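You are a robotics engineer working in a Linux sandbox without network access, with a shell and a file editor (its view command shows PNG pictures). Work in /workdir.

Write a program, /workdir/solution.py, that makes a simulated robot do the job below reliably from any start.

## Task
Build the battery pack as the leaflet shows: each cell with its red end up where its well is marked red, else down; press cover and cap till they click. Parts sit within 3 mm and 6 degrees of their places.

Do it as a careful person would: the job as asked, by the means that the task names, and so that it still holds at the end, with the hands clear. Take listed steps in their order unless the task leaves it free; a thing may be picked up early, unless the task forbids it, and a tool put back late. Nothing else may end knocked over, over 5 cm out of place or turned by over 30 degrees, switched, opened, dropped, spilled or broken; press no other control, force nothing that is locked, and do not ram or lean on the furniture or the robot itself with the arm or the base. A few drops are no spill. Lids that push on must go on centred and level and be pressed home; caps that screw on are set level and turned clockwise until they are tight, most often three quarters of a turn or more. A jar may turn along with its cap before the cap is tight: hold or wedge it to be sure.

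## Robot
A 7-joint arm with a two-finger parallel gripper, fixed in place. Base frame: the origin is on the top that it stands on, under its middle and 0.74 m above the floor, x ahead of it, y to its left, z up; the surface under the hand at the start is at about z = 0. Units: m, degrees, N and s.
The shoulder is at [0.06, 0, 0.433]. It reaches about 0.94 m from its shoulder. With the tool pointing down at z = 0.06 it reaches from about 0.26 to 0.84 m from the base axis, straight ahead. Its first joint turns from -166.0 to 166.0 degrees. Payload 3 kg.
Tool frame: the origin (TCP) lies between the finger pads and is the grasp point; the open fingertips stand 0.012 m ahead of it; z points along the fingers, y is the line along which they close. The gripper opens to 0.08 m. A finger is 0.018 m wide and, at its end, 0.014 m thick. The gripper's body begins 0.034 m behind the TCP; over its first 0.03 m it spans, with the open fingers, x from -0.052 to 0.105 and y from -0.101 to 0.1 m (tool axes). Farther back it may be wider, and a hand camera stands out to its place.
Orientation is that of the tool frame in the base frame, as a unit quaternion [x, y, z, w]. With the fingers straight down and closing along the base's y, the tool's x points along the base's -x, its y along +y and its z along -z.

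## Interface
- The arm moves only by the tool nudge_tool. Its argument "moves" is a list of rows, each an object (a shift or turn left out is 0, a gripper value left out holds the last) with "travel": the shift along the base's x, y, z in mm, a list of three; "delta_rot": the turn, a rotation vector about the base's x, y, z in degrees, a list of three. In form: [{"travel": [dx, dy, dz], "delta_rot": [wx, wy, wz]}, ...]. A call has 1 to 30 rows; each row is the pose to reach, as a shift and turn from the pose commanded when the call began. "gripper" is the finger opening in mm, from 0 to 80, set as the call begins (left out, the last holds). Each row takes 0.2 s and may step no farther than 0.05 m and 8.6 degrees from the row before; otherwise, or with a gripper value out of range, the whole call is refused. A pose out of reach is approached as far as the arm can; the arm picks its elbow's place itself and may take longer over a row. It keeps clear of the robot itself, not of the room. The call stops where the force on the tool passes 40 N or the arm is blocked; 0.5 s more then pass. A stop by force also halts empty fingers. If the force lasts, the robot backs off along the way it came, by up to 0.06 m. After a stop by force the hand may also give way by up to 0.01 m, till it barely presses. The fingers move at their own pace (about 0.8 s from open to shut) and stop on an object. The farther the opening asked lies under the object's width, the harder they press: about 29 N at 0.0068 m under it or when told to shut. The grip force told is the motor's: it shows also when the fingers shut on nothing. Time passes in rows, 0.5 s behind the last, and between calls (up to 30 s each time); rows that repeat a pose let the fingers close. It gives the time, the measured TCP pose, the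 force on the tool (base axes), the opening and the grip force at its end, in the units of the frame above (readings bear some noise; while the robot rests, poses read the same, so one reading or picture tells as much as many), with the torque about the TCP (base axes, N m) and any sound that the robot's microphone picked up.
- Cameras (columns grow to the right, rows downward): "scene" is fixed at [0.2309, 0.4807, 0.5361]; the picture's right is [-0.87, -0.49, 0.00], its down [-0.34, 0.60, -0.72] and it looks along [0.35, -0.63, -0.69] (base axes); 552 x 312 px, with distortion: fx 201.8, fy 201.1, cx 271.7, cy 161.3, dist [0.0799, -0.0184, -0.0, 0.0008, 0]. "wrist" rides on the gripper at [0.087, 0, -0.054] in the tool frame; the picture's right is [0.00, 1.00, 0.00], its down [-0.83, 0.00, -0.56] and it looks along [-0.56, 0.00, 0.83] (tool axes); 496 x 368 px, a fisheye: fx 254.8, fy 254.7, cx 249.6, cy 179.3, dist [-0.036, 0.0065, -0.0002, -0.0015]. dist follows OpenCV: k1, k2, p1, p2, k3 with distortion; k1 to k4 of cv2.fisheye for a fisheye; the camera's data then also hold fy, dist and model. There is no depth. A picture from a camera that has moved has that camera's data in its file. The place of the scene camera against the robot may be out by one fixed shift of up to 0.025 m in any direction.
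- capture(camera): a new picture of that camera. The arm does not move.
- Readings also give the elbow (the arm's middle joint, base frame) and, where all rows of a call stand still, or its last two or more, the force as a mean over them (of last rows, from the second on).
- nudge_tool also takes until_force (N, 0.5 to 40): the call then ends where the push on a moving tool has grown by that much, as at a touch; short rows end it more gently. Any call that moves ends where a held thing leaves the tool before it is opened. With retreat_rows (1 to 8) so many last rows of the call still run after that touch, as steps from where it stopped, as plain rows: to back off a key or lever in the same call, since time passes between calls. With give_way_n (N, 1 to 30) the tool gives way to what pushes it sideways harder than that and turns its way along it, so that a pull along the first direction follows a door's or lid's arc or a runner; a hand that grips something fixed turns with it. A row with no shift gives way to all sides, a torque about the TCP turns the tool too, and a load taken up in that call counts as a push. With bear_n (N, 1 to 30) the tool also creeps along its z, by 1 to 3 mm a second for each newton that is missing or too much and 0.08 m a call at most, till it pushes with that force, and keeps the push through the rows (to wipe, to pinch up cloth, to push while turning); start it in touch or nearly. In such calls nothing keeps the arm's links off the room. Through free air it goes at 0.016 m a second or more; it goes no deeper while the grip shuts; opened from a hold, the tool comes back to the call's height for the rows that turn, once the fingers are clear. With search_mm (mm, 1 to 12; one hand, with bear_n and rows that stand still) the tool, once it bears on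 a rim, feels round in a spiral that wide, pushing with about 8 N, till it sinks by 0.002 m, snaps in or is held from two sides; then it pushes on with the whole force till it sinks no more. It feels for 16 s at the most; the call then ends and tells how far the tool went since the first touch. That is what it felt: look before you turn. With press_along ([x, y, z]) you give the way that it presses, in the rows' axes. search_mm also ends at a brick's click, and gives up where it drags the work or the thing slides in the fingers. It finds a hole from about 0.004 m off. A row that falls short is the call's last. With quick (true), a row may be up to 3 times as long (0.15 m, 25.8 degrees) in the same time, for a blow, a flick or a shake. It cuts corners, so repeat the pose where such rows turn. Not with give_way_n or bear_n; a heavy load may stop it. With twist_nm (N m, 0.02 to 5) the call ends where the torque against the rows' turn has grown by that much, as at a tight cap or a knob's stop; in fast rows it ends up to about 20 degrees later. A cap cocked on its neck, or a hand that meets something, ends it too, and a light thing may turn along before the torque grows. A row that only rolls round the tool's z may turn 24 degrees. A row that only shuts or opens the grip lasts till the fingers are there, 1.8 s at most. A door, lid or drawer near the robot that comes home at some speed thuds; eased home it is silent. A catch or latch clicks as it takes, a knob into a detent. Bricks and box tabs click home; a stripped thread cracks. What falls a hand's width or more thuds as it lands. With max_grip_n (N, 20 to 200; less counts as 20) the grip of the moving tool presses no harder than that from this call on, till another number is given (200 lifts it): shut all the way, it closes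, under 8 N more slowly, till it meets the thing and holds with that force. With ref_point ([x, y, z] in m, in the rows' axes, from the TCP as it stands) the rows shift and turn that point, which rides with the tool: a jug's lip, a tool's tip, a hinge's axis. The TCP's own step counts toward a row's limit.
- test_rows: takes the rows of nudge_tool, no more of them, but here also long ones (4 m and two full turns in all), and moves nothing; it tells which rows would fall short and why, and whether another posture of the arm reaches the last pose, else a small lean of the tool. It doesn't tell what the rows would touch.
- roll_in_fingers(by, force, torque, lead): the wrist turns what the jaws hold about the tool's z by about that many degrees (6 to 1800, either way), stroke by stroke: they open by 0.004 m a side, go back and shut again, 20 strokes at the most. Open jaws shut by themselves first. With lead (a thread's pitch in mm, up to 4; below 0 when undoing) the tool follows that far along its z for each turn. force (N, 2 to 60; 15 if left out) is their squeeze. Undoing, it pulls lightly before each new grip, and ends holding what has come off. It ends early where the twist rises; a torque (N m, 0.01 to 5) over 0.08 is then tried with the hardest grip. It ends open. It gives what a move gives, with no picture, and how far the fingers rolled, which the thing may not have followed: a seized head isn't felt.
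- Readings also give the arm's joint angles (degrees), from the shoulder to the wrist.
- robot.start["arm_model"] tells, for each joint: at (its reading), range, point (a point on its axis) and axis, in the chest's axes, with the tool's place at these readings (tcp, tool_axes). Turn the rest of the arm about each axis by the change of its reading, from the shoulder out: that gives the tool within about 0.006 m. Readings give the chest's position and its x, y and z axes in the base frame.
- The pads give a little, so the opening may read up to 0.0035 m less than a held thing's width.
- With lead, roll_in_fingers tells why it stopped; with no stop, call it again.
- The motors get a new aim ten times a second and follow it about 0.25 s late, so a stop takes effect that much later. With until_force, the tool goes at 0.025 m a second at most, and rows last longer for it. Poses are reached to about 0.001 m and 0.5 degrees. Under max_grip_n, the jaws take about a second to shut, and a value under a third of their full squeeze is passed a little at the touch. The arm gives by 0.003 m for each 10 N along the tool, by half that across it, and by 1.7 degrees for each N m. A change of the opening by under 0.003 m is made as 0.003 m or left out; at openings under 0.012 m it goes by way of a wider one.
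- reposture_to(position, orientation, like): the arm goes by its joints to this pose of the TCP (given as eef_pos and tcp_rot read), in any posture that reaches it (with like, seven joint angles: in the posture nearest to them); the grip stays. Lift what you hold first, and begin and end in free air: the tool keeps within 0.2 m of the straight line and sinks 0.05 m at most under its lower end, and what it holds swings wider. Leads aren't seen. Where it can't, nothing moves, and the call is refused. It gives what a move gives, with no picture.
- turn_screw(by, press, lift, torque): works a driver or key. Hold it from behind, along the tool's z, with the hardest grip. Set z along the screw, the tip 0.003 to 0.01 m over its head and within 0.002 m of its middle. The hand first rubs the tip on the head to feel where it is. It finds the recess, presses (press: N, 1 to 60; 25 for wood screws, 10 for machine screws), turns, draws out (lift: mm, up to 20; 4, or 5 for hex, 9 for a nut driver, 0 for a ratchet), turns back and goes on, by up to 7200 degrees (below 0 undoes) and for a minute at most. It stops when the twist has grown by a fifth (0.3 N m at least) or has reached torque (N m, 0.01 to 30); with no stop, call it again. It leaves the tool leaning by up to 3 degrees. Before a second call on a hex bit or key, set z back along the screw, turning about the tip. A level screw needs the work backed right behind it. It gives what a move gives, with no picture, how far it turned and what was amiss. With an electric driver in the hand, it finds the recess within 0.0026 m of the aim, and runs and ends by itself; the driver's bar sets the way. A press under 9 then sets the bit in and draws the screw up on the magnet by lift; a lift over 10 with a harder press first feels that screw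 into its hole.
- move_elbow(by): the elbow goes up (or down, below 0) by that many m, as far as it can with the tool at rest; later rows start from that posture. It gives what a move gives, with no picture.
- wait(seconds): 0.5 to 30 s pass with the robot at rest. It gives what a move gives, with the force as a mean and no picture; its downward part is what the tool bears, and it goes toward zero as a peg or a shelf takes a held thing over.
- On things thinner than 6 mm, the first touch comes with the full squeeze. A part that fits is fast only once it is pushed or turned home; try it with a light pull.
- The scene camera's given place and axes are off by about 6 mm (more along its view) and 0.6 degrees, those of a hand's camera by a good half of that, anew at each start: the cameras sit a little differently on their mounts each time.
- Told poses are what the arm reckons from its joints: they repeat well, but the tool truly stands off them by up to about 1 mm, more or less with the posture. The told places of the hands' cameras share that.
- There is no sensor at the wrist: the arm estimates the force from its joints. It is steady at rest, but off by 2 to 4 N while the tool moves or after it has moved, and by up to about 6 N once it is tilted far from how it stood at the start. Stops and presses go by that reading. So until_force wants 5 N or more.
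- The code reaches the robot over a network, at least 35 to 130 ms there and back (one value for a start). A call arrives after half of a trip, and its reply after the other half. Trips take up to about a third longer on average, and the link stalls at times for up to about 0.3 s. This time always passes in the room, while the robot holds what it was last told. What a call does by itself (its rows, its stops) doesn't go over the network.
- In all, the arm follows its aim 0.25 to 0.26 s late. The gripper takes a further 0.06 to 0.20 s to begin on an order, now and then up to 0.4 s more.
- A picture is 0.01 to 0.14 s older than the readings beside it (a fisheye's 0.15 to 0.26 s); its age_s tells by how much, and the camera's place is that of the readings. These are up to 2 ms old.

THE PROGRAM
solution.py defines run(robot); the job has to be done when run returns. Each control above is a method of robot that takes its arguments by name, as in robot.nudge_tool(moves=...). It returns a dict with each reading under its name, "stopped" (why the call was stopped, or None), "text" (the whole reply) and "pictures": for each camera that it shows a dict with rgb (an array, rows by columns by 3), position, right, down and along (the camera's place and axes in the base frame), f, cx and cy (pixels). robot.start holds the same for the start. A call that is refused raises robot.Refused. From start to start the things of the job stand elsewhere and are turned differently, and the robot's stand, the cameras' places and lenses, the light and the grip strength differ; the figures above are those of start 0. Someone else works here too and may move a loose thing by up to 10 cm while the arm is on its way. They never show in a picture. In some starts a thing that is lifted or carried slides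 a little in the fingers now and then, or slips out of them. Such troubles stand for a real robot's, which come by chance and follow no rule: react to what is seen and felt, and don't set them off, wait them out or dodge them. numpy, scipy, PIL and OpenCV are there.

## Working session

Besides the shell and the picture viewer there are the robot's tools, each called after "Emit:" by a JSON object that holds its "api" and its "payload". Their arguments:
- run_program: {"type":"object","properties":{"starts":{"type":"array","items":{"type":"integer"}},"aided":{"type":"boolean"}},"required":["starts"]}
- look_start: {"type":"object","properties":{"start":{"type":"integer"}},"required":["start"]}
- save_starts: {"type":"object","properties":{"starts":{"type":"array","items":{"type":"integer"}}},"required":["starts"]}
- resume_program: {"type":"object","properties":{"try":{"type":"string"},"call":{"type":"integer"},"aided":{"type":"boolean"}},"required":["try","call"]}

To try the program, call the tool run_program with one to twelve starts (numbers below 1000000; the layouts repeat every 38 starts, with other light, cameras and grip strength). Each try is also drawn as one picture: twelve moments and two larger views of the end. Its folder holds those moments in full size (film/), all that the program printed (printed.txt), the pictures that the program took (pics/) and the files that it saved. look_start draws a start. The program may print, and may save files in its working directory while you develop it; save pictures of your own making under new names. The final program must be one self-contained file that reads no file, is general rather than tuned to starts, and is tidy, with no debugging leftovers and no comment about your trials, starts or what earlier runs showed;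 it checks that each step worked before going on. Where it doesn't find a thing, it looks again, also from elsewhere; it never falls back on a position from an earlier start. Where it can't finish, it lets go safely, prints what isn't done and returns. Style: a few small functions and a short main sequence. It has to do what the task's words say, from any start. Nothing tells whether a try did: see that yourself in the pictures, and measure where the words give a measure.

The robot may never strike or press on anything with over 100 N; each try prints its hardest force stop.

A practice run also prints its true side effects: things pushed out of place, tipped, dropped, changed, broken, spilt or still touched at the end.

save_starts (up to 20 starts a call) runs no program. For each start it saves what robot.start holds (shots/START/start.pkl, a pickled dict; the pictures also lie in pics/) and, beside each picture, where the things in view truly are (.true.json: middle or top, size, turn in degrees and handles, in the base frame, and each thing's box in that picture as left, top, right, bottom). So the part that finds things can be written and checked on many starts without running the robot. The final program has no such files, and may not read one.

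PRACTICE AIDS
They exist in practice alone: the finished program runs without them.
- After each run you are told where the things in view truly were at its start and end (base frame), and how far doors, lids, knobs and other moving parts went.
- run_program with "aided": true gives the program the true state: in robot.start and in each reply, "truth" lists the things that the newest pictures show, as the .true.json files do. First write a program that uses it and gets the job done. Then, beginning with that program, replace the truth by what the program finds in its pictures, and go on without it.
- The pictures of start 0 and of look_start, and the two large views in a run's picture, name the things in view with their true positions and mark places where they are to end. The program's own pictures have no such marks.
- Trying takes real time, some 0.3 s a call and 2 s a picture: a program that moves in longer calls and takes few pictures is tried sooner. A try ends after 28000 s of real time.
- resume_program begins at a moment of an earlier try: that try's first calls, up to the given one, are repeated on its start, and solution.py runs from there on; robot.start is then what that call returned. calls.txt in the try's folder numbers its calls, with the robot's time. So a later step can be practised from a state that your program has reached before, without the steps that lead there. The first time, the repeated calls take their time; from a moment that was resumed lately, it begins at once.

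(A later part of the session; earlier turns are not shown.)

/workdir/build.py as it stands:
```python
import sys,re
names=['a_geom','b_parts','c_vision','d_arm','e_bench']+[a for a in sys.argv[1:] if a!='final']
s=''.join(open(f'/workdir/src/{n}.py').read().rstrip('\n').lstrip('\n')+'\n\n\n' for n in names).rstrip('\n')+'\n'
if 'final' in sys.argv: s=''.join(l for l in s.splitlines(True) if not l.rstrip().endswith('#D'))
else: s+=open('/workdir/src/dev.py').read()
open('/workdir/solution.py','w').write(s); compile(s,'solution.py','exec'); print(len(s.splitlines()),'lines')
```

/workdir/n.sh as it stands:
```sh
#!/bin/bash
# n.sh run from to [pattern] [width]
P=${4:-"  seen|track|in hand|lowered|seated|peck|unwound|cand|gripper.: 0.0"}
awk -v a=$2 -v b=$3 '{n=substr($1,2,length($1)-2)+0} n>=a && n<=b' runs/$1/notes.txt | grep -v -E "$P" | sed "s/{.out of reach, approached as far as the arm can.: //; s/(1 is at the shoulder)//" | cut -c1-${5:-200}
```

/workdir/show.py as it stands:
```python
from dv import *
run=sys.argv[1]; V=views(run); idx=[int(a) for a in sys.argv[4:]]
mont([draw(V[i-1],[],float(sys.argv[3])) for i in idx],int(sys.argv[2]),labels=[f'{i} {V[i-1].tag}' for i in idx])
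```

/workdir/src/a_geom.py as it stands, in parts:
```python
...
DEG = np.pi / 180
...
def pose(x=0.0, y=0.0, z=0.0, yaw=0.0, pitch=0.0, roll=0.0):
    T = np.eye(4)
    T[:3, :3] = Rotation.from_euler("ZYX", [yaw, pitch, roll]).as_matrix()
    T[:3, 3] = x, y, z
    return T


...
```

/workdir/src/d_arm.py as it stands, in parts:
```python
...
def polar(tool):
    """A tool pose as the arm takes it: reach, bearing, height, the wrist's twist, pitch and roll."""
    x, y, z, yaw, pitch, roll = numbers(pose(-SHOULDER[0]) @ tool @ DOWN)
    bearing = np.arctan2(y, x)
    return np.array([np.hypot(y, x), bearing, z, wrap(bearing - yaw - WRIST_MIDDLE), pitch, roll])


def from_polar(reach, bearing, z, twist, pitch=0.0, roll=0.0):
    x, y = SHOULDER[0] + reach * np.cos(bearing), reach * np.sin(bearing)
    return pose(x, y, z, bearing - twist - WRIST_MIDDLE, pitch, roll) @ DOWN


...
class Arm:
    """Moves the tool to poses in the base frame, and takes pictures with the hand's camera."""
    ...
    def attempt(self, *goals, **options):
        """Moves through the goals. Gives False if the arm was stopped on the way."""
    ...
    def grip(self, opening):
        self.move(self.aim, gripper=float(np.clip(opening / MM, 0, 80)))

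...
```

```bash
cd /workdir && ./n.sh 027_start3 100 400 | uniq -c | cut -c6-210 | head -14; echo; ./n.sh 027_start20 19 400 | cut -c1-190 | head -70
```

```text
 1 [100] == white-up cell [13.0, -13.0, 0.0]
 1 [100]   unwinding [-127.7, -13.5, 63.8, 151.2, 20.8, 36.8, -60.2]
 1 [100]   plan white-up cell [147.9, -526.6, 5.0, -30.0, 0.0, 0.0] grasp [0.0, 0.0, 44.0, 0.0, 0.0, 0.0] cost 0.02 0.41 unreached 0 0 twists [ -6. -26.]
 1 [102]   near [147.7, -526.3, 5.0, -30.0, 0.0, 0.0] 0.80
 1 [103]   gripped [-0.0, 0.0, 0.2, -0.1, 0.0, 0.0] 0.61
 1 [103] DROP white-up cell 7 11 [169.4, -460.7, 135.5]
 1 [103] SETBACK it was dropped [169.4, -460.7, 135.5, 162.9, -0.5, -179.9]
 1 [106] == white-up cell [13.0, -13.0, 0.0]
 1 [106]   plan white-up cell [150.9, -454.6, 10.6, 162.5, 89.8, 0.0] grasp [-5.5, 0.0, 36.0, 180.0, 60.0, -0.0] cost 4.90 3.04 unreached 0 0 twists [-20.  12.]
 1 [108]   near [155.0, -457.3, 10.9, 162.5, 89.8, 1.1] 0.53
 1 [108] SETBACK the white-up cell is not where it was seen [114.7, -443.5, 40.2, 162.5, 29.5, -180.0]
 1 [111] == white-up cell [13.0, -13.0, 0.0]
 1 [111]   plan white-up cell [151.0, -455.2, 10.7, 161.7, 88.9, -0.0] grasp [-5.5, 0.0, 36.0, 180.0, 60.0, -0.0] cost 5.41 3.04 unreached 0 0 twists [-19.  12.]
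 1 [113]   near [152.3, -454.7, 12.9, -18.3, 88.4, 179.0] 0.54

[20] == red-up cell [-13.0, -13.0, 0.0]
[20]   plan red-up cell [601.5, 94.0, -0.0, 60.0, 0.0, 0.0] grasp [0.0, 0.0, 44.0, 0.0, 0.0, 0.0] cost 0.02 0.35 unreached 0 0 twists [ -5. -10.]
[22]   near [602.1, 94.8, 0.0, 60.0, 0.0, 0.0] 0.94
[23]   gripped [0.2, -0.1, -0.7, -0.2, 0.1, -0.2] 0.96
[25] == red-up cell [13.0, 13.0, 0.0]
[25]   plan red-up cell [321.6, 13.5, -0.0, 60.0, 0.0, 0.0] grasp [0.0, 0.0, 44.0, 0.0, 0.0, 0.0] cost 0.67 0.35 unreached 0 0 twists [-12. -10.]
[27]   near [322.7, 14.9, -0.0, 60.0, 0.0, 0.0] 0.93
[28]   gripped [0.5, -0.0, 0.6, -0.1, 0.0, -0.0] 0.88
[30] == red-up cell [39.0, -13.0, 0.0]
[30]   plan red-up cell [674.6, 324.8, 0.0, 60.0, 0.0, 0.0] grasp [0.0, 0.0, 44.0, 0.0, 0.0, 0.0] cost 0.04 0.15 unreached 0 0 twists [ 13. -44.]
[32]   near [674.8, 325.8, -0.0, 60.0, 0.0, 0.0] 0.80
[33]   gripped [0.2, -0.1, -0.1, -0.4, -0.1, 0.2] 0.86
[35] == white-up cell [-39.0, -13.0, 0.0]
[35]   plan white-up cell [535.2, 261.6, 5.0, 60.0, 0.0, 0.0] grasp [0.0, 0.0, 44.0, 0.0, 0.0, 0.0] cost 0.05 0.08 unreached 0 0 twists [14. 22.]
[37]   near [535.2, 261.9, 5.0, 60.0, 0.0, 0.0] 0.89
[38]   gripped [0.7, -0.1, 0.2, -0.0, 0.0, -0.2] 0.65
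[40] == white-up cell [-13.0, 13.0, 0.0]
[40]   plan white-up cell [542.1, 208.4, 5.0, 60.0, 0.0, 0.0] grasp [0.0, 0.0, 44.0, 0.0, 0.0, 0.0] cost 0.03 0.34 unreached 0 0 twists [ 8. -8.]
[42]   near [542.5, 208.7, 5.0, 60.0, 0.0, 0.0] 0.80
[43]   gripped [0.5, -0.1, 0.2, -0.0, -0.1, -0.1] 0.49
[45] == white-up cell [13.0, -13.0, 0.0]
[45]   plan white-up cell [276.0, 201.4, 5.0, 90.0, 0.0, 0.0] grasp [0.0, 0.0, 44.0, 0.0, 0.0, 0.0] cost 0.01 0.36 unreached 0 0 twists [ -2. -12.]
[47]   near [276.5, 201.3, 5.0, 90.0, 0.0, 0.0] 0.66
[48]   gripped [0.9, -0.3, -0.2, -0.1, 0.1, 0.1] 0.50
[49]    mv t=256 {'until_force': 6} err [0.1 0.1 2.9] TOUCH  F [1.2, 0.7, 0.9] w 21.40 28.90
[50] == white-up cell [39.0, 13.0, 0.0]
[50]   plan white-up cell [222.1, 255.0, 5.0, 90.0, 0.0, 0.0] grasp [0.0, 0.0, 44.0, 0.0, 0.0, 0.0] cost 0.04 0.06 unreached 0 0 twists [13. 19.]
[52]   near [221.9, 255.3, 5.0, 90.0, 0.0, 0.0] 0.76
[53]   gripped [0.2, -0.2, 0.3, -0.3, -0.1, -0.1] 0.57
[53] DROP white-up cell 12 14 [400.6, 271.6, 135.4]
[53] SETBACK it was dropped [400.6, 271.6, 135.4, -113.7, 0.1, -179.9]
[56] == white-up cell [39.0, 13.0, 0.0]
[56]   plan white-up cell [424.1, 335.8, 43.1, 94.3, -1.2, -179.3] grasp [-5.5, 0.0, 9.0, 0.0, 50.0, 180.0] cost 21.33 2.39 unreached 0 0 twists [ -6. 108.]
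[57]    mv t=324 {'until_force': 10} err [-0.3  0.4 43. ] TOUCH  F [-0.9, -0.3, 1.7] w 39.60 0.10
[57] SETBACK stopped in row 1: the force on the tool changed by as much as was asked [423.8, 328.6, 100.1, -86.6, 50.9, 178.8]
[60] == white-up cell [39.0, 13.0, 0.0]
[60]   unwinding [140.9, 48.3, -95.9, 146.8, 59.9, 58.8, -87.1]
[60]   plan white-up cell [424.4, 335.4, 42.8, 79.7, -1.2, -179.3] grasp [-5.5, 0.0, 9.0, 0.0, 50.0, 180.0] cost 21.34 2.39 unreached 0 0 twists [  8. 108.]
[61]    mv t=360 {'until_force': 10} err [ 1.3  1.  42.6] TOUCH  F [-0.5, -0.2, 1.0] w 39.60 0.10
[61] SETBACK stopped in row 2: the force on the tool changed by as much as was asked [423.3, 328.3, 100.3, -100.8, 51.0, 178.9]
[64] == white-up cell [39.0, 13.0, 0.0]
[68]   unwinding [113.6, -46.8, -84.0, 147.0, -59.0, 58.0, -3.8]
[68]   plan white-up cell [424.1, 335.9, 42.7, 73.9, -1.3, -179.2] grasp [-5.5, 0.0, 9.0, 0.0, 50.0, 180.0] cost 22.45 2.39 unreached 0 0 twists [ 14. 108.]
[69]    mv t=451 {'until_force': 10} err [ 0.8  1.  42.9] TOUCH  F [0.2, -0.4, 1.0] w 39.60 0.10
[69] SETBACK stopped in row 2: the force on the tool changed by as much as was asked [421.9, 329.1, 100.3, -106.8, 51.1, 178.9]
[72] == white-up cell [39.0, 13.0, 0.0]
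[80] SETBACK no white-up cell was found [566.1, 321.8, 269.5, -57.6, -19.8, -179.9]
[83] == white-up cell [39.0, 13.0, 0.0]
[91] SETBACK no white-up cell was found [565.9, 321.6, 269.5, -57.6, -19.8, -179.9]
[94] == white-up cell [39.0, 13.0, 0.0]
[94]   unwinding [118.1, -80.4, -82.8, 145.0, -79.0, 86.2, 5.6]
[94] SETBACK the hand can't get at the white-up cell [414.3, 225.2, 279.5, -102.5, 0.0, -180.0]
[97] == white-up cell [39.0, 13.0, 0.0]
[97]   plan white-up cell [423.7, 335.6, 43.2, 92.1, -1.2, -179.3] grasp [-5.5, 0.0, 9.0, 0.0, 50.0, 180.0] cost 21.31 2.39 unreached 0 0 twists [ -4. 108.]
[98] SETBACK the white-up cell is no longer where it was [424.3, 330.6, 132.2, -89.0, 51.1, 178.7]
[101] == white-up cell [39.0, 13.0, 0.0]
[109] SETBACK no white-up cell was found [566.3, 322.4, 270.6, -57.6, -20.2, -179.9]
[112] == white-up cell [39.0, 13.0, 0.0]
[120] SETBACK no white-up cell was found [566.5, 322.0, 270.3, -58.0, -20.0, -179.9]
[123] == white-up cell [39.0, 13.0, 0.0]
[131] SETBACK no white-up cell was found [566.1, 321.9, 270.6, -57.9, -19.9, -179.9]
[134] == white-up cell [39.0, 13.0, 0.0]
[142] SETBACK no white-up cell was found [566.0, 322.3, 270.3, -57.9, -20.0, -180.0]
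[145] == white-up cell [39.0, 13.0, 0.0]
[153] SETBACK no white-up cell was found [566.5, 321.7, 270.0, -57.6, -19.8, 179.8]
[156] == white-up cell [39.0, 13.0, 0.0]
[164] SETBACK no white-up cell was found [566.5, 321.9, 270.3, -57.7, -20.2, -179.8]
[167] == white-up cell [39.0, 13.0, 0.0]
[175] SETBACK no white-up cell was found [565.9, 321.2, 270.8, -57.9, -20.0, -179.7]
[175] cpu 998.25
```

```bash
cd /workdir && ./n.sh 027_start3 113 400 | uniq -c | cut -c6-230 | head -12; echo; ./n.sh 027_start7 66 112 "track|peck" | grep -E "red-up|SETB" | cut -c1-150
```

```text
 1 [113]   near [152.3, -454.7, 12.9, -18.3, 88.4, 179.0] 0.54
 1 [114]   gripped [4.8, 0.1, -2.9, 0.5, -2.5, -0.1] 0.47
 1 [114]    mv t=723 {} err [  1.9 -11.1 -59. ]  'row 8 (row 8: joint 5, 6 at its end ; short by 0.007 m and 2.0 degrees)'} F [-1.5, 0.7, 0.1] w 21.30 25.60
 1 [114]   unwinding [-101.7, 24.9, 10.8, 119.8, -163.4, -32.9, 91.8]
 1 [114]    mv t=724 {} err [75.5 36.3 87.9]  'row 3 (row 3: joint 5, 6 at its end ; short by 0.005 m and 3.0 degrees)'} F [-0.1, 1.3, -0.3] w 21.30 26.20
 1 [114] SETBACK the arm fell short [112.1, -429.4, 214.5, 160.6, 10.7, -179.6]
 1 [114]    mv t=725 {} err [  0.5   1.2 -31.4]  'row 1 (row 1: joint 5, 6 at its end ; short by 0.012 m and 1.0 degrees)'} F [-1.2, 0.4, -0.4] w 21.30 25.70
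 1 [114]    mv t=727 {} err [  1.2  -9.5 -54.7]  'row 2 (row 2: joint 5, 6 at its end ; short by 0.017 m and 3.0 degrees)'} F [-0.6, 0.1, -0.5] w 21.30 25.60
 1 [114]   unwinding [-92.7, 23.1, 2.9, 120.2, -164.8, -32.9, 97.1]
 1 [114] SETBACK the hand can't get at the white-up cell [112.4, -426.4, 225.3, 160.5, 10.4, -178.6]
 1 [114]    mv t=741 {} err [  0.2   2.  -32.2]  'row 1 (row 1: joint 5, 6 at its end ; short by 0.012 m and 1.0 degrees)'} F [-0.3, 0.1, -0.5] w 21.30 26.30
 1 [114]    mv t=743 {} err [  1.3  -7.9 -46. ]  'row 2 (row 2: joint 5, 6 at its end ; short by 0.023 m and 5.0 degrees)'} F [-0.2, -0.1, -0.5] w 21.30 26.00

[68]    cand red-up cell [347.1, -95.0, 10.6, -144.7, 89.2, -59.3] 0.82 13.04
[68]   seen red-up cell [347.1, -95.0, 10.6, -144.7, 89.2, -59.3] 0.82
[68]    cand red-up cell [137.6, -58.7, 15.1, -63.6, 57.8, 159.5] 0.74 0.73
[68]    cand red-up cell [333.1, -25.2, 21.9, 25.0, -41.8, -48.4] 0.71 1.78
[68]    cand red-up cell [308.1, 50.6, 60.0, 90.4, 38.6, 175.7] 0.53 1.46
[68]    cand red-up cell [300.3, -56.3, 37.7, -0.4, 2.6, 3.0] 0.53 0.86
[68]    cand red-up cell [333.3, -43.6, 26.8, -7.9, 8.2, -7.5] 0.51 2.86
[68]    cand red-up cell [300.4, -56.3, 37.9, -11.6, 2.8, 3.0] 0.51 0.75
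[68]    cand red-up cell [315.9, 20.0, 71.4, 50.0, 40.6, 158.6] 0.48 3.18
[68]    cand red-up cell [306.7, -73.3, 57.8, 12.4, -1.4, 20.6] 0.48 0.11
[68]    cand red-up cell [328.7, -71.9, 49.7, -9.9, -5.5, 2.2] 0.46 0.78
[68] == red-up cell [13.0, 13.0, 0.0]
[68]   plan red-up cell [347.1, -95.0, 10.6, -85.4, 89.6, -0.0] grasp [-5.5, 0.0, 34.0, 0.0, -70.0, 0.0] cost 4.00 1.06 unreached 0 0 twists [106. -16
[69]   seen red-up cell [347.4, -96.5, 7.1, -89.9, 81.1, -3.8] 0.62
[69] SETBACK something is in the way of the red-up cell [350.3, -129.4, 100.1, 95.0, -19.5, 180.0]
[72]   seen red-up cell [347.3, -94.8, 11.1, -172.4, 89.4, -86.7] 0.71
[72] == red-up cell [13.0, 13.0, 0.0]
[72]   plan red-up cell [347.3, -94.8, 11.1, -85.6, 90.0, -0.0] grasp [-5.5, 0.0, 36.0, 180.0, 60.0, -0.0] cost 7.92 3.04 unreached 0 0 twists [-74. -
[72] SETBACK the arm fell short [350.9, -131.1, 102.0, -93.0, 28.3, -179.5]
[75]    cand red-up cell [227.3, 95.2, 24.3, -83.1, 85.8, 152.1] 0.84 1.80
[75]    cand red-up cell [342.8, -26.4, 7.3, 3.7, 4.6, -2.5] 0.77 0.15
[75]    cand red-up cell [305.9, -25.3, 6.9, 43.0, 4.0, 1.2] 0.77 0.15
[75]    cand red-up cell [303.8, -22.6, 8.2, -5.6, 7.3, 2.5] 0.77 0.00
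[75]    cand red-up cell [346.1, -95.3, 10.6, -157.0, 86.9, -71.9] 0.65 14.68
[75]    cand red-up cell [298.6, 94.8, 29.9, -72.3, 62.9, -178.6] 0.57 -0.98
[75]    cand red-up cell [310.2, -20.6, 101.9, 89.2, 48.7, -93.3] 0.55 0.34
[75]    cand red-up cell [516.0, 133.2, 26.2, -0.4, -9.6, -18.5] 0.53 1.94
[75]    cand red-up cell [510.9, 116.1, 30.5, 40.0, 61.1, -38.2] 0.47 2.25
[75]    cand red-up cell [348.4, -19.8, 35.3, -18.3, 1.2, 34.9] 0.45 1.48
[75] == red-up cell [13.0, 13.0, 0.0]
[75]   plan red-up cell [526.7, 203.6, 0.0, 60.0, 0.0, 0.0] grasp [0.0, 0.0, 44.0, 0.0, 0.0, 0.0] cost 0.03 1.28 unreached 0 0 twists [  9. -14.]
[76]   seen red-up cell [525.8, 201.2, -0.0, 0.0, 0.0, 0.0] 0.74
[80] == red-up cell [39.0, -13.0, 0.0]
[84]    cand red-up cell [348.3, -94.4, 10.1, -12.9, 83.5, 73.5] 0.71 13.86
[84]   seen red-up cell [348.3, -94.4, 10.1, -12.9, 83.5, 73.5] 0.71
[84]    cand red-up cell [-112.7, -481.1, 101.8, 52.0, 52.5, -152.3] 0.69 0.48
[84]    cand red-up cell [-206.6, -557.6, 8.9, 84.1, 27.6, -130.2] 0.59 1.03
[84]    cand red-up cell [309.2, -25.1, 47.8, -7.3, -11.3, 31.7] 0.53 1.10
[84]    cand red-up cell [293.4, -37.2, 56.5, 17.9, 29.8, 4.8] 0.51 0.52
[84]    cand red-up cell [332.4, -6.6, 43.7, 7.7, -29.7, 0.3] 0.50 0.96
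[84]    cand red-up cell [303.3, -1.6, 39.6, -12.4, 15.9, 10.9] 0.47 0.26
[84]    cand red-up cell [327.4, -7.0, 40.7, -11.5, 27.6, 0.4] 0.47 0.31
[84]    cand red-up cell [328.8, -98.0, 30.1, 53.7, 81.4, 99.0] 0.46 3.91
[84]   plan red-up cell [348.3, -94.4, 10.1, -86.5, 88.2, 0.0] grasp [-5.5, 0.0, 34.0, 0.0, -70.0, 0.0] cost 4.29 1.01 unreached 0 0 twists [108.   2.
[85] SETBACK the red-up cell is no longer where it was [349.5, -128.1, 100.7, 93.7, -18.0, 180.0]
[88]    cand red-up cell [341.5, -26.7, 7.7, -2.4, 6.6, -3.3] 0.93 0.04
[88]    cand red-up cell [309.1, -25.9, 7.7, -12.8, 0.1, -1.9] 0.88 0.22
[88]    cand red-up cell [229.0, 94.5, 24.1, 53.3, 69.0, -70.8] 0.86 1.17
[88]    cand red-up cell [347.1, -94.8, 11.2, 4.5, 64.3, 90.3] 0.73 15.22
[88]    cand red-up cell [299.2, 95.8, 30.1, -70.7, 57.9, 177.4] 0.68 -0.25
[88]    cand red-up cell [176.7, -90.7, 22.6, -36.2, 16.0, 171.2] 0.68 0.32
[88]    cand red-up cell [255.3, -120.0, 54.8, -52.4, -23.8, 44.1] 0.48 0.44
[88] == red-up cell [39.0, -13.0, 0.0]
[92]    cand red-up cell [-246.3, -570.0, -20.2, 80.9, 61.7, 171.5] 0.78 1.23
[92]    cand red-up cell [247.5, -581.0, 13.2, 141.6, 44.0, -158.2] 0.72 0.00
[92]    cand red-up cell [347.6, -94.5, 10.1, -1.5, 72.9, 84.1] 0.71 13.90
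[92]    cand red-up cell [-128.8, -494.3, 86.3, 46.0, 52.3, -178.2] 0.68 0.79
[92]    cand red-up cell [309.9, -26.0, 40.8, -2.4, 3.1, -23.5] 0.60 0.03
[92]    cand red-up cell [307.0, -69.4, 23.4, -5.9, -2.3, -2.9] 0.57 4.30
[92]    cand red-up cell [307.7, -26.6, 48.4, -4.6, 7.3, 18.4] 0.55 1.25
[92]    cand red-up cell [302.7, -30.1, 54.6, -3.7, 15.5, 4.5] 0.55 -0.03
[92]    cand red-up cell [330.6, -96.0, 16.9, -141.9, 78.7, -94.8] 0.53 6.25
[92]   seen red-up cell [330.6, -96.0, 16.9, -141.9, 78.7, -94.8] 0.53
[92]    cand red-up cell [330.8, -95.9, 17.0, -142.8, 84.9, -95.3] 0.52 6.30
[92]    cand red-up cell [290.4, -45.8, 46.3, 6.7, 11.8, 3.5] 0.50 2.44
[92]    cand red-up cell [304.3, -0.2, 40.6, 12.6, 7.7, 18.2] 0.49 0.67
[92]    cand red-up cell [327.1, -6.6, 41.5, -20.9, 27.9, -3.7] 0.46 0.44
[92]   plan red-up cell [330.6, -96.0, 16.9, 132.8, 89.1, -180.0] grasp [-4.0, 0.0, 21.5, 0.0, -90.0, 0.0] cost 3.29 0.00 unreached 0 0 twists [71.  1
[93] SETBACK the red-up cell is no longer where it was [345.0, -111.6, 100.3, 132.6, -1.0, 179.9]
[96]    cand red-up cell [311.0, -26.4, 14.1, 2.9, -0.7, -1.1] 0.87 6.33
[96]    cand red-up cell [347.0, -29.2, 8.1, 9.6, 0.8, -4.7] 0.84 0.00
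[96]    cand red-up cell [298.6, 96.6, 46.9, -95.1, 0.7, -178.3] 0.75 3.59
[96]    cand red-up cell [163.8, -89.0, 47.0, -171.2, 18.1, -174.9] 0.74 2.33
[96]    cand red-up cell [347.7, -95.0, 11.0, -178.2, 76.8, -92.4] 0.71 14.92
[96]    cand red-up cell [311.2, -13.6, 86.7, 115.6, 44.6, -9.5] 0.67 0.92
[96]    cand red-up cell [272.1, 46.0, 63.4, -24.2, 57.9, -158.1] 0.65 -0.69
[96]    cand red-up cell [335.2, -12.5, 71.0, 69.4, 18.0, 150.3] 0.51 -0.63
[96] == red-up cell [39.0, -13.0, 0.0]
[100]    cand red-up cell [-201.2, -563.5, 9.7, 0.9, 44.3, 147.1] 0.83 0.66
[100]    cand red-up cell [348.0, -94.6, 9.6, -15.2, 83.3, 71.1] 0.71 13.80
[100]    cand red-up cell [-159.9, -510.8, 66.2, -15.0, 49.6, -48.7] 0.63 -0.66
[100]    cand red-up cell [310.1, -25.9, 40.5, 2.6, 4.9, -22.5] 0.62 0.01
[100]    cand red-up cell [310.0, -25.1, 54.6, 2.9, 4.4, 13.6] 0.56 0.33
[100]    cand red-up cell [307.7, -26.2, 47.6, -2.4, 7.4, 19.9] 0.54 1.11
[100]    cand red-up cell [291.5, -44.5, 41.1, 8.5, 14.0, 0.4] 0.48 1.96
[100]    cand red-up cell [327.3, -6.8, 41.2, -3.5, 28.0, 4.3] 0.46 0.44
[104]    cand red-up cell [311.8, -28.5, 15.3, 10.1, -1.4, -2.9] 0.78 3.54
[104]    cand red-up cell [347.7, -95.7, 11.7, -175.5, 87.9, -88.3] 0.62 12.26
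[104]    cand red-up cell [329.3, -43.9, 47.1, -6.8, 4.7, 18.9] 0.53 1.53
[104]    cand red-up cell [238.7, 103.2, 46.6, -50.1, 20.4, 156.5] 0.50 2.13
[104]    cand red-up cell [329.5, -7.1, 43.1, 2.9, -13.7, 7.2] 0.50 1.12
[104] SETBACK no red-up cell was found [251.5, -268.6, 269.9, -144.8, -20.0, 179.7]
[107]    cand red-up cell [307.5, -56.9, 8.0, 3.8, 2.6, 4.9] 0.97 0.30
[107]    cand red-up cell [347.2, -93.6, 10.1, -176.1, 65.9, -90.5] 0.86 7.73
[107]   seen red-up cell [347.2, -93.6, 10.1, -176.1, 65.9, -90.5] 0.86
[107]    cand red-up cell [174.4, -110.3, 20.6, -56.8, 57.0, -177.7] 0.73 -0.84
[107]    cand red-up cell [184.5, -140.7, 46.7, -35.6, -5.3, -179.9] 0.70 5.54
[107]    cand red-up cell [332.8, -41.1, 35.2, 20.7, -47.7, -18.2] 0.57 0.20
[107]    cand red-up cell [290.2, -80.9, 36.0, -16.4, 22.7, -0.1] 0.53 1.93
[107]    cand red-up cell [270.1, -130.0, 58.6, -6.9, 4.5, -9.5] 0.47 0.43
[107]    cand red-up cell [298.5, -116.0, 41.5, -6.8, 9.5, 2.1] 0.47 0.46
[107] == red-up cell [39.0, -13.0, 0.0]
[107]   plan red-up cell [347.2, -93.6, 10.1, 94.3, 89.8, -180.0] grasp [-5.5, 0.0, 34.0, 0.0, -70.0, 0.0] cost 8.26 1.01 unreached 0 0 twists [107.  
[108] SETBACK the red-up cell is no longer where it was [349.6, -127.8, 100.3, 94.2, -20.1, -179.4]
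[111]    cand red-up cell [341.8, -29.4, 8.3, -8.5, 6.4, -6.3] 0.86 0.10
[111]    cand red-up cell [227.6, 96.7, 22.4, -156.6, 83.6, 78.6] 0.84 1.55
[111]    cand red-up cell [307.1, -24.5, 13.8, -4.1, 4.5, 0.0] 0.78 3.65
[111]    cand red-up cell [347.4, -95.2, 11.1, 171.1, 89.7, -103.4] 0.76 15.39
[111]    cand red-up cell [306.6, -21.4, 14.3, -3.5, 5.5, 4.9] 0.71 3.48
[111]    cand red-up cell [304.3, 86.8, 6.2, 102.5, 33.6, -8.9] 0.58 3.16
[111]    cand red-up cell [351.3, -13.6, 41.5, 8.7, -25.0, 42.8] 0.48 0.51
[111]    cand red-up cell [203.2, -135.2, 14.3, 5.1, -30.1, 9.8] 0.48 1.09
[111]    cand red-up cell [308.9, -13.2, 98.3, -51.5, 51.8, -152.5] 0.48 0.16
[111] == red-up cell [39.0, -13.0, 0.0]
```

```bash
cd /workdir && python show.py 027_start7 3 1 66 67 68 69 85 93
```

```text
(no output)
```

View /workdir/v/m.png

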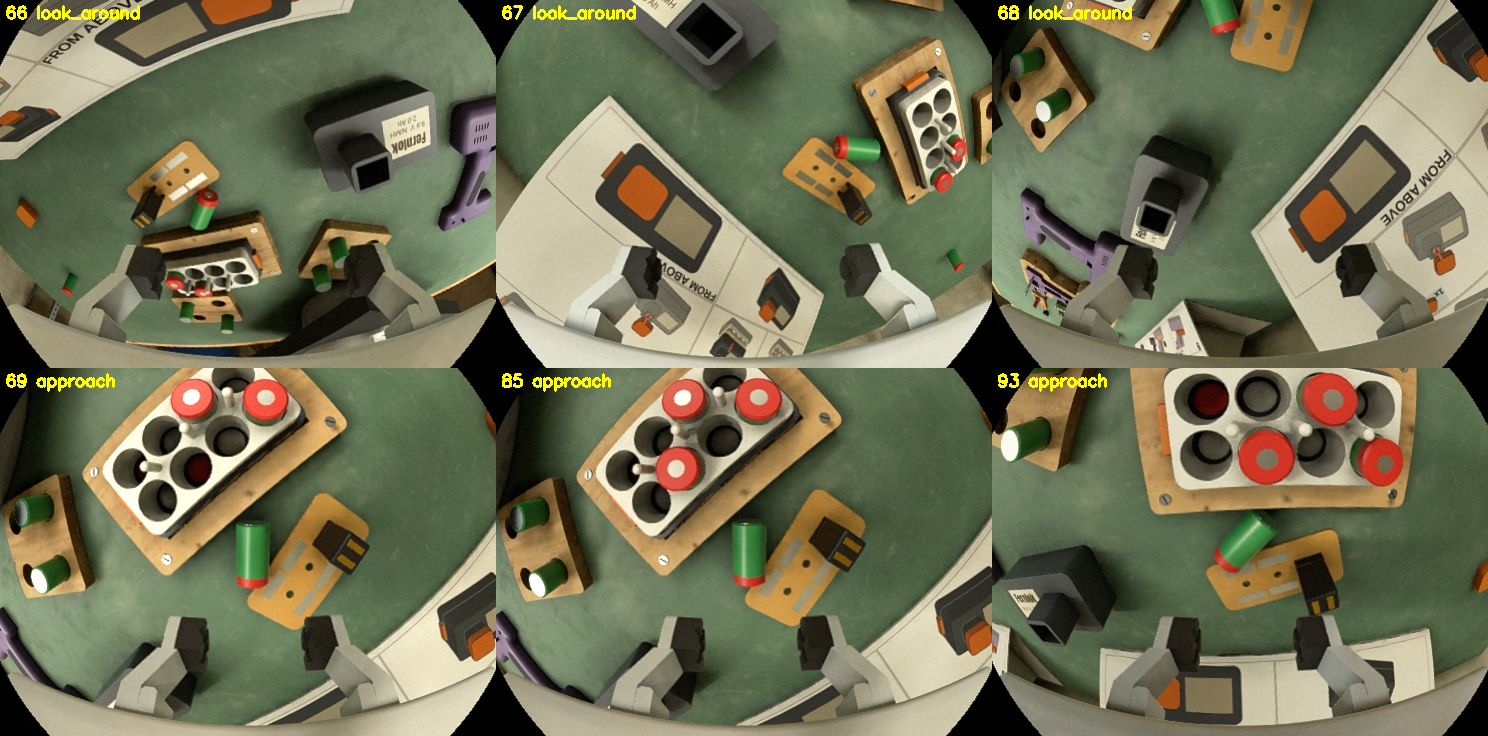

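```bash
cd /workdir && grep -E "^\[11[34]\]" runs/027_start3/notes.txt | cut -c1-130 | sed -n 1,16p; awk '$2>718 && $2<745' runs/027_start3/calls.txt; grep -h -A1 "unwinding" runs/02*/notes.txt | grep -v "^--" | awk '/unwinding/{u=$0;getline; if($0 !~ /unwound/) print u}' | cut -c1-100 | sort | uniq -c | sort -rn | head
```

```text
[113]   near [152.3, -454.7, 12.9, -18.3, 88.4, 179.0] 0.54
[113]    mv t=720 {'gripper': 0.0} err [ 0.2 -0.2  0.1]   F [-0.2, -0.2, -0.8] w 21.30 26.10
[114]   gripped [4.8, 0.1, -2.9, 0.5, -2.5, -0.1] 0.47
[114]    mv t=723 {} err [  1.9 -11.1 -59. ]  {'out of reach, approached as far as the arm can': 'row 8 (row 8: joint 5, 6 at its 
[114]   unwinding [-101.7, 24.9, 10.8, 119.8, -163.4, -32.9, 91.8]
[114]    mv t=724 {} err [75.5 36.3 87.9]  {'out of reach, approached as far as the arm can': 'row 3 (row 3: joint 5, 6 at its end
[114] SETBACK the arm fell short [112.1, -429.4, 214.5, 160.6, 10.7, -179.6]
[114]    mv t=725 {} err [  0.5   1.2 -31.4]  {'out of reach, approached as far as the arm can': 'row 1 (row 1: joint 5, 6 at its 
[114]    mv t=727 {} err [  1.2  -9.5 -54.7]  {'out of reach, approached as far as the arm can': 'row 2 (row 2: joint 5, 6 at its 
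[114]   unwinding [-92.7, 23.1, 2.9, 120.2, -164.8, -32.9, 97.1]
[114] SETBACK the hand can't get at the white-up cell [112.4, -426.4, 225.3, 160.5, 10.4, -178.6]
[114]    mv t=741 {} err [  0.2   2.  -32.2]  {'out of reach, approached as far as the arm can': 'row 1 (row 1: joint 5, 6 at its 
[114]    mv t=743 {} err [  1.3  -7.9 -46. ]  {'out of reach, approached as far as the arm can': 'row 2 (row 2: joint 5, 6 at its 
[114]   unwinding [-91.3, 21.2, 1.7, 121.3, -164.8, -32.7, 97.8]
[114] SETBACK the hand can't get at the white-up cell [113.0, -424.7, 234.0, 160.2, 10.2, -177.8]
[114]    mv t=758 {} err [ -0.1   1.3 -31.6]  {'out of reach, approached as far as the arm can': 'row 1 (row 1: joint 5, 6 at its 
433 718.5 s nudge_tool
434 720.0 s nudge_tool
435 720.1 s capture
436 720.3 s test_rows
437 722.7 s nudge_tool
438 724.1 s nudge_tool
439 724.9 s nudge_tool
440 726.6 s nudge_tool
441 726.9 s test_rows
442 727.0 s test_rows
443 727.2 s test_rows
444 727.3 s test_rows
445 727.5 s test_rows
446 727.6 s test_rows
447 727.8 s test_rows
448 727.9 s test_rows
449 728.0 s test_rows
450 728.2 s test_rows
451 728.3 s test_rows
452 728.5 s test_rows
453 728.6 s test_rows
454 728.8 s test_rows
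455 728.9 s test_rows
456 729.0 s test_rows
457 729.2 s test_rows
458 729.3 s test_rows
459 729.4 s test_rows
460 729.6 s test_rows
461 729.7 s test_rows
462 729.9 s test_rows
463 730.0 s test_rows
464 730.1 s test_rows
465 730.3 s test_rows
466 730.4 s test_rows
467 730.6 s test_rows
468 730.7 s test_rows
469 730.8 s test_rows
470 731.0 s test_rows
471 731.1 s test_rows
472 731.3 s test_rows
473 731.4 s test_rows
474 731.6 s test_rows
475 731.7 s test_rows
476 731.9 s test_rows
477 732.0 s test_rows
478 732.1 s test_rows
479 732.3 s test_rows
480 732.5 s test_rows
481 732.6 s test_rows
482 732.7 s test_rows
483 732.9 s test_rows
484 733.0 s test_rows
485 733.2 s test_rows
486 733.3 s test_rows
487 733.5 s test_rows
488 733.6 s test_rows
489 733.7 s test_rows
490 733.9 s test_rows
491 734.0 s test_rows
492 734.1 s test_rows
493 734.3 s test_rows
494 734.4 s test_rows
495 734.6 s test_rows
496 734.7 s test_rows
497 734.9 s test_rows
498 735.0 s test_rows
499 735.1 s test_rows
500 735.3 s test_rows
501 735.4 s test_rows
502 735.6 s test_rows
503 735.7 s test_rows
504 735.9 s test_rows
505 736.0 s test_rows
506 736.1 s test_rows
507 736.3 s test_rows
508 736.4 s test_rows
509 736.6 s test_rows
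510 736.7 s test_rows
511 736.9 s test_rows
512 737.0 s test_rows
513 737.1 s test_rows
514 737.3 s test_rows
515 737.4 s test_rows
516 737.6 s test_rows
517 737.7 s test_rows
518 737.9 s test_rows
519 738.0 s test_rows
520 738.2 s test_rows
521 738.3 s test_rows
522 738.5 s test_rows
523 738.6 s test_rows
524 738.8 s test_rows
525 739.0 s test_rows
526 739.1 s test_rows
527 739.3 s test_rows
528 739.4 s test_rows
529 739.6 s test_rows
530 739.7 s test_rows
531 739.8 s test_rows
532 740.0 s test_rows
533 740.1 s test_rows
534 740.3 s test_rows
535 740.4 s test_rows
536 740.6 s test_rows
537 741.4 s nudge_tool
538 743.1 s nudge_tool
539 743.4 s test_rows
540 743.5 s test_rows
541 743.7 s test_rows
542 743.8 s test_rows
543 744.0 s test_rows
544 744.1 s test_rows
545 744.2 s test_rows
546 744.6 s test_rows
547 744.7 s test_rows
548 744.9 s test_rows
      1 [114]   unwinding [-92.7, 23.1, 2.9, 120.2, -164.8, -32.9, 97.1]
      1 [114]   unwinding [-91.4, 19.3, 1.6, 122.6, -164.4, -32.5, 97.3]
      1 [114]   unwinding [-91.3, 21.2, 1.7, 121.3, -164.8, -32.7, 97.8]
      1 [114]   unwinding [-89.7, 18.7, 0.3, 122.6, -164.8, -32.9, 98.1]
      1 [114]   unwinding [-89.7, 17.8, 0.2, 123.2, -164.7, -32.8, 98.0]
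      1 [114]   unwinding [-101.7, 24.9, 10.8, 119.8, -163.4, -32.9, 91.8]
```

```bash
cd /workdir && cat > src/x_t.py <<'EOF'
def run(robot):
    s = robot.start
    print(s['joint angles'], s['elbow'], s['eef_pos'])
    arm = Arm.__new__(Arm); arm.robot, arm.state = robot, s; arm.aim = arm.pose; arm.load = None; arm.clicks = 0
    p = polar(arm.aim); print(p.round(3)); bearing = p[1]
    for reach, z, like in ((0.42, 0.28, [bearing / DEG, 0, 0, 148, 0, 32, -45]), (0.45, 0.35, [bearing / DEG, 0, 0, 140, 0, 40, -45]), (0.5, 0.25, [bearing / DEG, 10, 0, 135, 0, 35, -45]), (0.42, 0.28, None)):
        goal = from_polar(reach, bearing, z, 0)
        try:
            r = robot.reposture_to(position=goal[:3, 3].tolist(), orientation=Rotation.from_matrix(goal[:3, :3]).as_quat().tolist(), **({'like': like} if like else {}))
            print(reach, z, like, r['joint angles'], r['gripper_width']); break
        except robot.Refused as e: print(reach, z, like, e)
EOF
python build.py f_job x_t
```

```text
1178 lines
```

Emit:
{"api": "resume_program", "payload": {"try": "027_start3", "call": 437}}

```text
start 3: the program ran to its end; ended at 723 s after 4 calls; force stops 0; side effects: bp cell4 is still touched; picture: runs/029_start3/film.png
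truly, at the start (base frame, m): cell spacer middle [0.23, -0.162, 0.026], turned 92.0 degrees; battery cell middle [0.13, -0.245, 0.022], turned -112.0 degrees; battery cell middle [0.072, -0.255, 0.027], turned 88.0 degrees; battery cell middle [0.263, -0.322, 0.022], turned 14.0 degrees; battery cell middle [0.016, -0.307, 0.027], turned 88.0 degrees; battery cell middle [0.147, -0.526, 0.027], turned 117.0 degrees; battery cell middle [0.024, -0.465, 0.022], turned -59.0 degrees; battery cell middle [0.195, -0.502, 0.027], turned 117.0 degrees; battery cell middle [0.055, -0.521, 0.022], turned 159.0 degrees; link board middle [0.328, -0.447, 0.023], turned -106.0 degrees; battery cover middle [0.384, -0.587, 0.036], turned -39.0 degrees; terminal cap middle [0.354, -0.06, 0.008], turned 37.0 degrees; cell stand middle [0.183, -0.538, 0.009], turned -63.0 degrees; cell stand middle [0.044, -0.281, 0.009], turned -92.0 degrees; battery case middle [0.2, -0.363, 0.021], turned -90.0 degrees
truly, at the end (base frame, m): cell spacer middle [0.199, -0.361, 0.04], turned 90.0 degrees; battery cell middle [0.186, -0.348, 0.036], turned -82.0 degrees; battery cell middle [0.211, -0.348, 0.036], turned 4.0 degrees; battery cell middle [0.212, -0.322, 0.036], turned 44.0 degrees; battery cell middle [0.016, -0.307, 0.027], turned 88.0 degrees; battery cell middle [0.125, -0.431, 0.21], turned 97.0 degrees; battery cell middle [0.211, -0.374, 0.036], turned 2.0 degrees; battery cell middle [0.185, -0.322, 0.036], turned 117.0 degrees; battery cell middle [0.186, -0.4, 0.036], turned -102.0 degrees; link board middle [0.328, -0.447, 0.023], turned -106.0 degrees; battery cover middle [0.384, -0.587, 0.036], turned -39.0 degrees; terminal cap middle [0.354, -0.06, 0.008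], turned 37.0 degrees; battery case middle [0.199, -0.363, 0.021], turned -90.0 degrees; cell stand middle [0.183, -0.538, 0.009], turned -63.0 degrees; cell stand middle [0.044, -0.281, 0.009], turned -92.0 degrees; upper drill shell middle [0.221, -0.753, 0.015], turned -90.0 degrees
[-101.7, 24.9, 10.8, 119.8, -163.4, -32.9, 91.8] [0.0331, -0.205, 0.6861] [0.1161, -0.4278, 0.221]
[ 0.431 -1.44   0.221 -0.348 -0.244 -0.003]
0.42 0.28 [np.float64(-82.52908836504899), 0, 0, 148, 0, 32, -45] it found no way there; nothing moved
0.45 0.35 [np.float64(-82.52908836504899), 0, 0, 140, 0, 40, -45] it found no way there; nothing moved
0.5 0.25 [np.float64(-82.52908836504899), 10, 0, 135, 0, 35, -45] it found no way there; nothing moved
0.42 0.28 None it found no way there; nothing moved
```

```bash
cd /workdir && cat > src/x_t.py <<'EOF'
def run(robot):
    s = robot.start
    arm = Arm.__new__(Arm); arm.robot, arm.state = robot, s; arm.aim = arm.pose; arm.load = None; arm.clicks = 0
    p = polar(arm.aim); bearing = p[1]
    def rp(tag, goal, like):
        try:
            r = robot.reposture_to(position=goal[:3, 3].tolist(), orientation=Rotation.from_matrix(goal[:3, :3]).as_quat().tolist(), **({'like': like} if like else {}))
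            print(tag, r['joint angles'], r['gripper_width']); return True
        except robot.Refused as e: print(tag, e)
    like = [bearing / DEG, 0, 0, 148, 0, 32, -45]
    for tw in (-120, -60, 60, 120):
        if rp('twist %d' % tw, from_polar(0.42, bearing, 0.28, tw * DEG), like[:6] + [tw - 45]): return
    if rp('low', from_polar(0.42, bearing, 0.2, 0), like): return
    arm.attempt(arm.aim @ pose(z=0.03)); print(arm.state['joint angles'])
    if rp('backed', from_polar(0.42, bearing, 0.28, 0), like): return
    arm.attempt(from_polar(0.5, bearing, 0.25, p[3], p[4] * 2.5, 0)); print(arm.state['joint angles'])
    if rp('leant', from_polar(0.42, bearing, 0.28, 0), like): return
    arm.grip(0.05)
    if rp('open', from_polar(0.42, bearing, 0.28, 0), like): return
EOF
python build.py f_job x_t
```

```text
1186 lines
```

Emit:
{"api": "resume_program", "payload": {"try": "027_start3", "call": 437}}

```text
start 3: the program ran to its end; ended at 732 s after 11 calls; force stops 0; side effects: none; picture: runs/030_start3/film.png
truly, at the start (base frame, m): cell spacer middle [0.23, -0.162, 0.026], turned 92.0 degrees; battery cell middle [0.13, -0.245, 0.022], turned -112.0 degrees; battery cell middle [0.072, -0.255, 0.027], turned 88.0 degrees; battery cell middle [0.263, -0.322, 0.022], turned 14.0 degrees; battery cell middle [0.016, -0.307, 0.027], turned 88.0 degrees; battery cell middle [0.147, -0.526, 0.027], turned 117.0 degrees; battery cell middle [0.024, -0.465, 0.022], turned -59.0 degrees; battery cell middle [0.195, -0.502, 0.027], turned 117.0 degrees; battery cell middle [0.055, -0.521, 0.022], turned 159.0 degrees; link board middle [0.328, -0.447, 0.023], turned -106.0 degrees; battery cover middle [0.384, -0.587, 0.036],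 turned -39.0 degrees; terminal cap middle [0.354, -0.06, 0.008], turned 37.0 degrees; cell stand middle [0.183, -0.538, 0.009], turned -63.0 degrees; cell stand middle [0.044, -0.281, 0.009], turned -92.0 degrees; battery case middle [0.2, -0.363, 0.021], turned -90.0 degrees
truly, at the end (base frame, m): cell spacer middle [0.199, -0.361, 0.04], turned 90.0 degrees; battery cell middle [0.186, -0.348, 0.036], turned -82.0 degrees; battery cell middle [0.211, -0.348, 0.036], turned 4.0 degrees; battery cell middle [0.212, -0.322, 0.036], turned 44.0 degrees; battery cell middle [0.016, -0.307, 0.027], turned 88.0 degrees; battery cell middle [0.101, -0.466, 0.022], turned 129.0 degrees; battery cell middle [0.211, -0.374, 0.036], turned 2.0 degrees; battery cell middle [0.185, -0.322, 0.036], turned 117.0 degrees; battery cell middle [0.186, -0.4, 0.036], turned -102.0 degrees; link board middle [0.328, -0.447, 0.023], turned -106.0 degrees; battery cover middle [0.384, -0.587, 0.036], turned -39.0 degrees; terminal cap middle [0.354, -0.06, 0.008], turned 37.0 degrees; battery case middle [0.199, -0.363, 0.021], turned -90.0 degrees; cell stand middle [0.183, -0.538, 0.009], turned -63.0 degrees; cell stand middle [0.044, -0.281, 0.009], turned -92.0 degrees; upper drill shell middle [0.221, -0.753, 0.015], turned -90.0 degrees
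twist -120 it found no way there; nothing moved
twist -60 it found no way there; nothing moved
twist 60 it found no way there; nothing moved
twist 120 it found no way there; nothing moved
low it found no way there; nothing moved
[-97.9, 28.5, 6.8, 119.4, -159.2, -30.0, 87.6]
backed it found no way there; nothing moved
[-126.6, 34.9, 34.2, 113.0, -163.3, -32.6, 85.5]
leant it found no way there; nothing moved
open [-82.7, -6.5, 0.2, 151.8, -0.1, 34.9, -45.1] 0.0504
```

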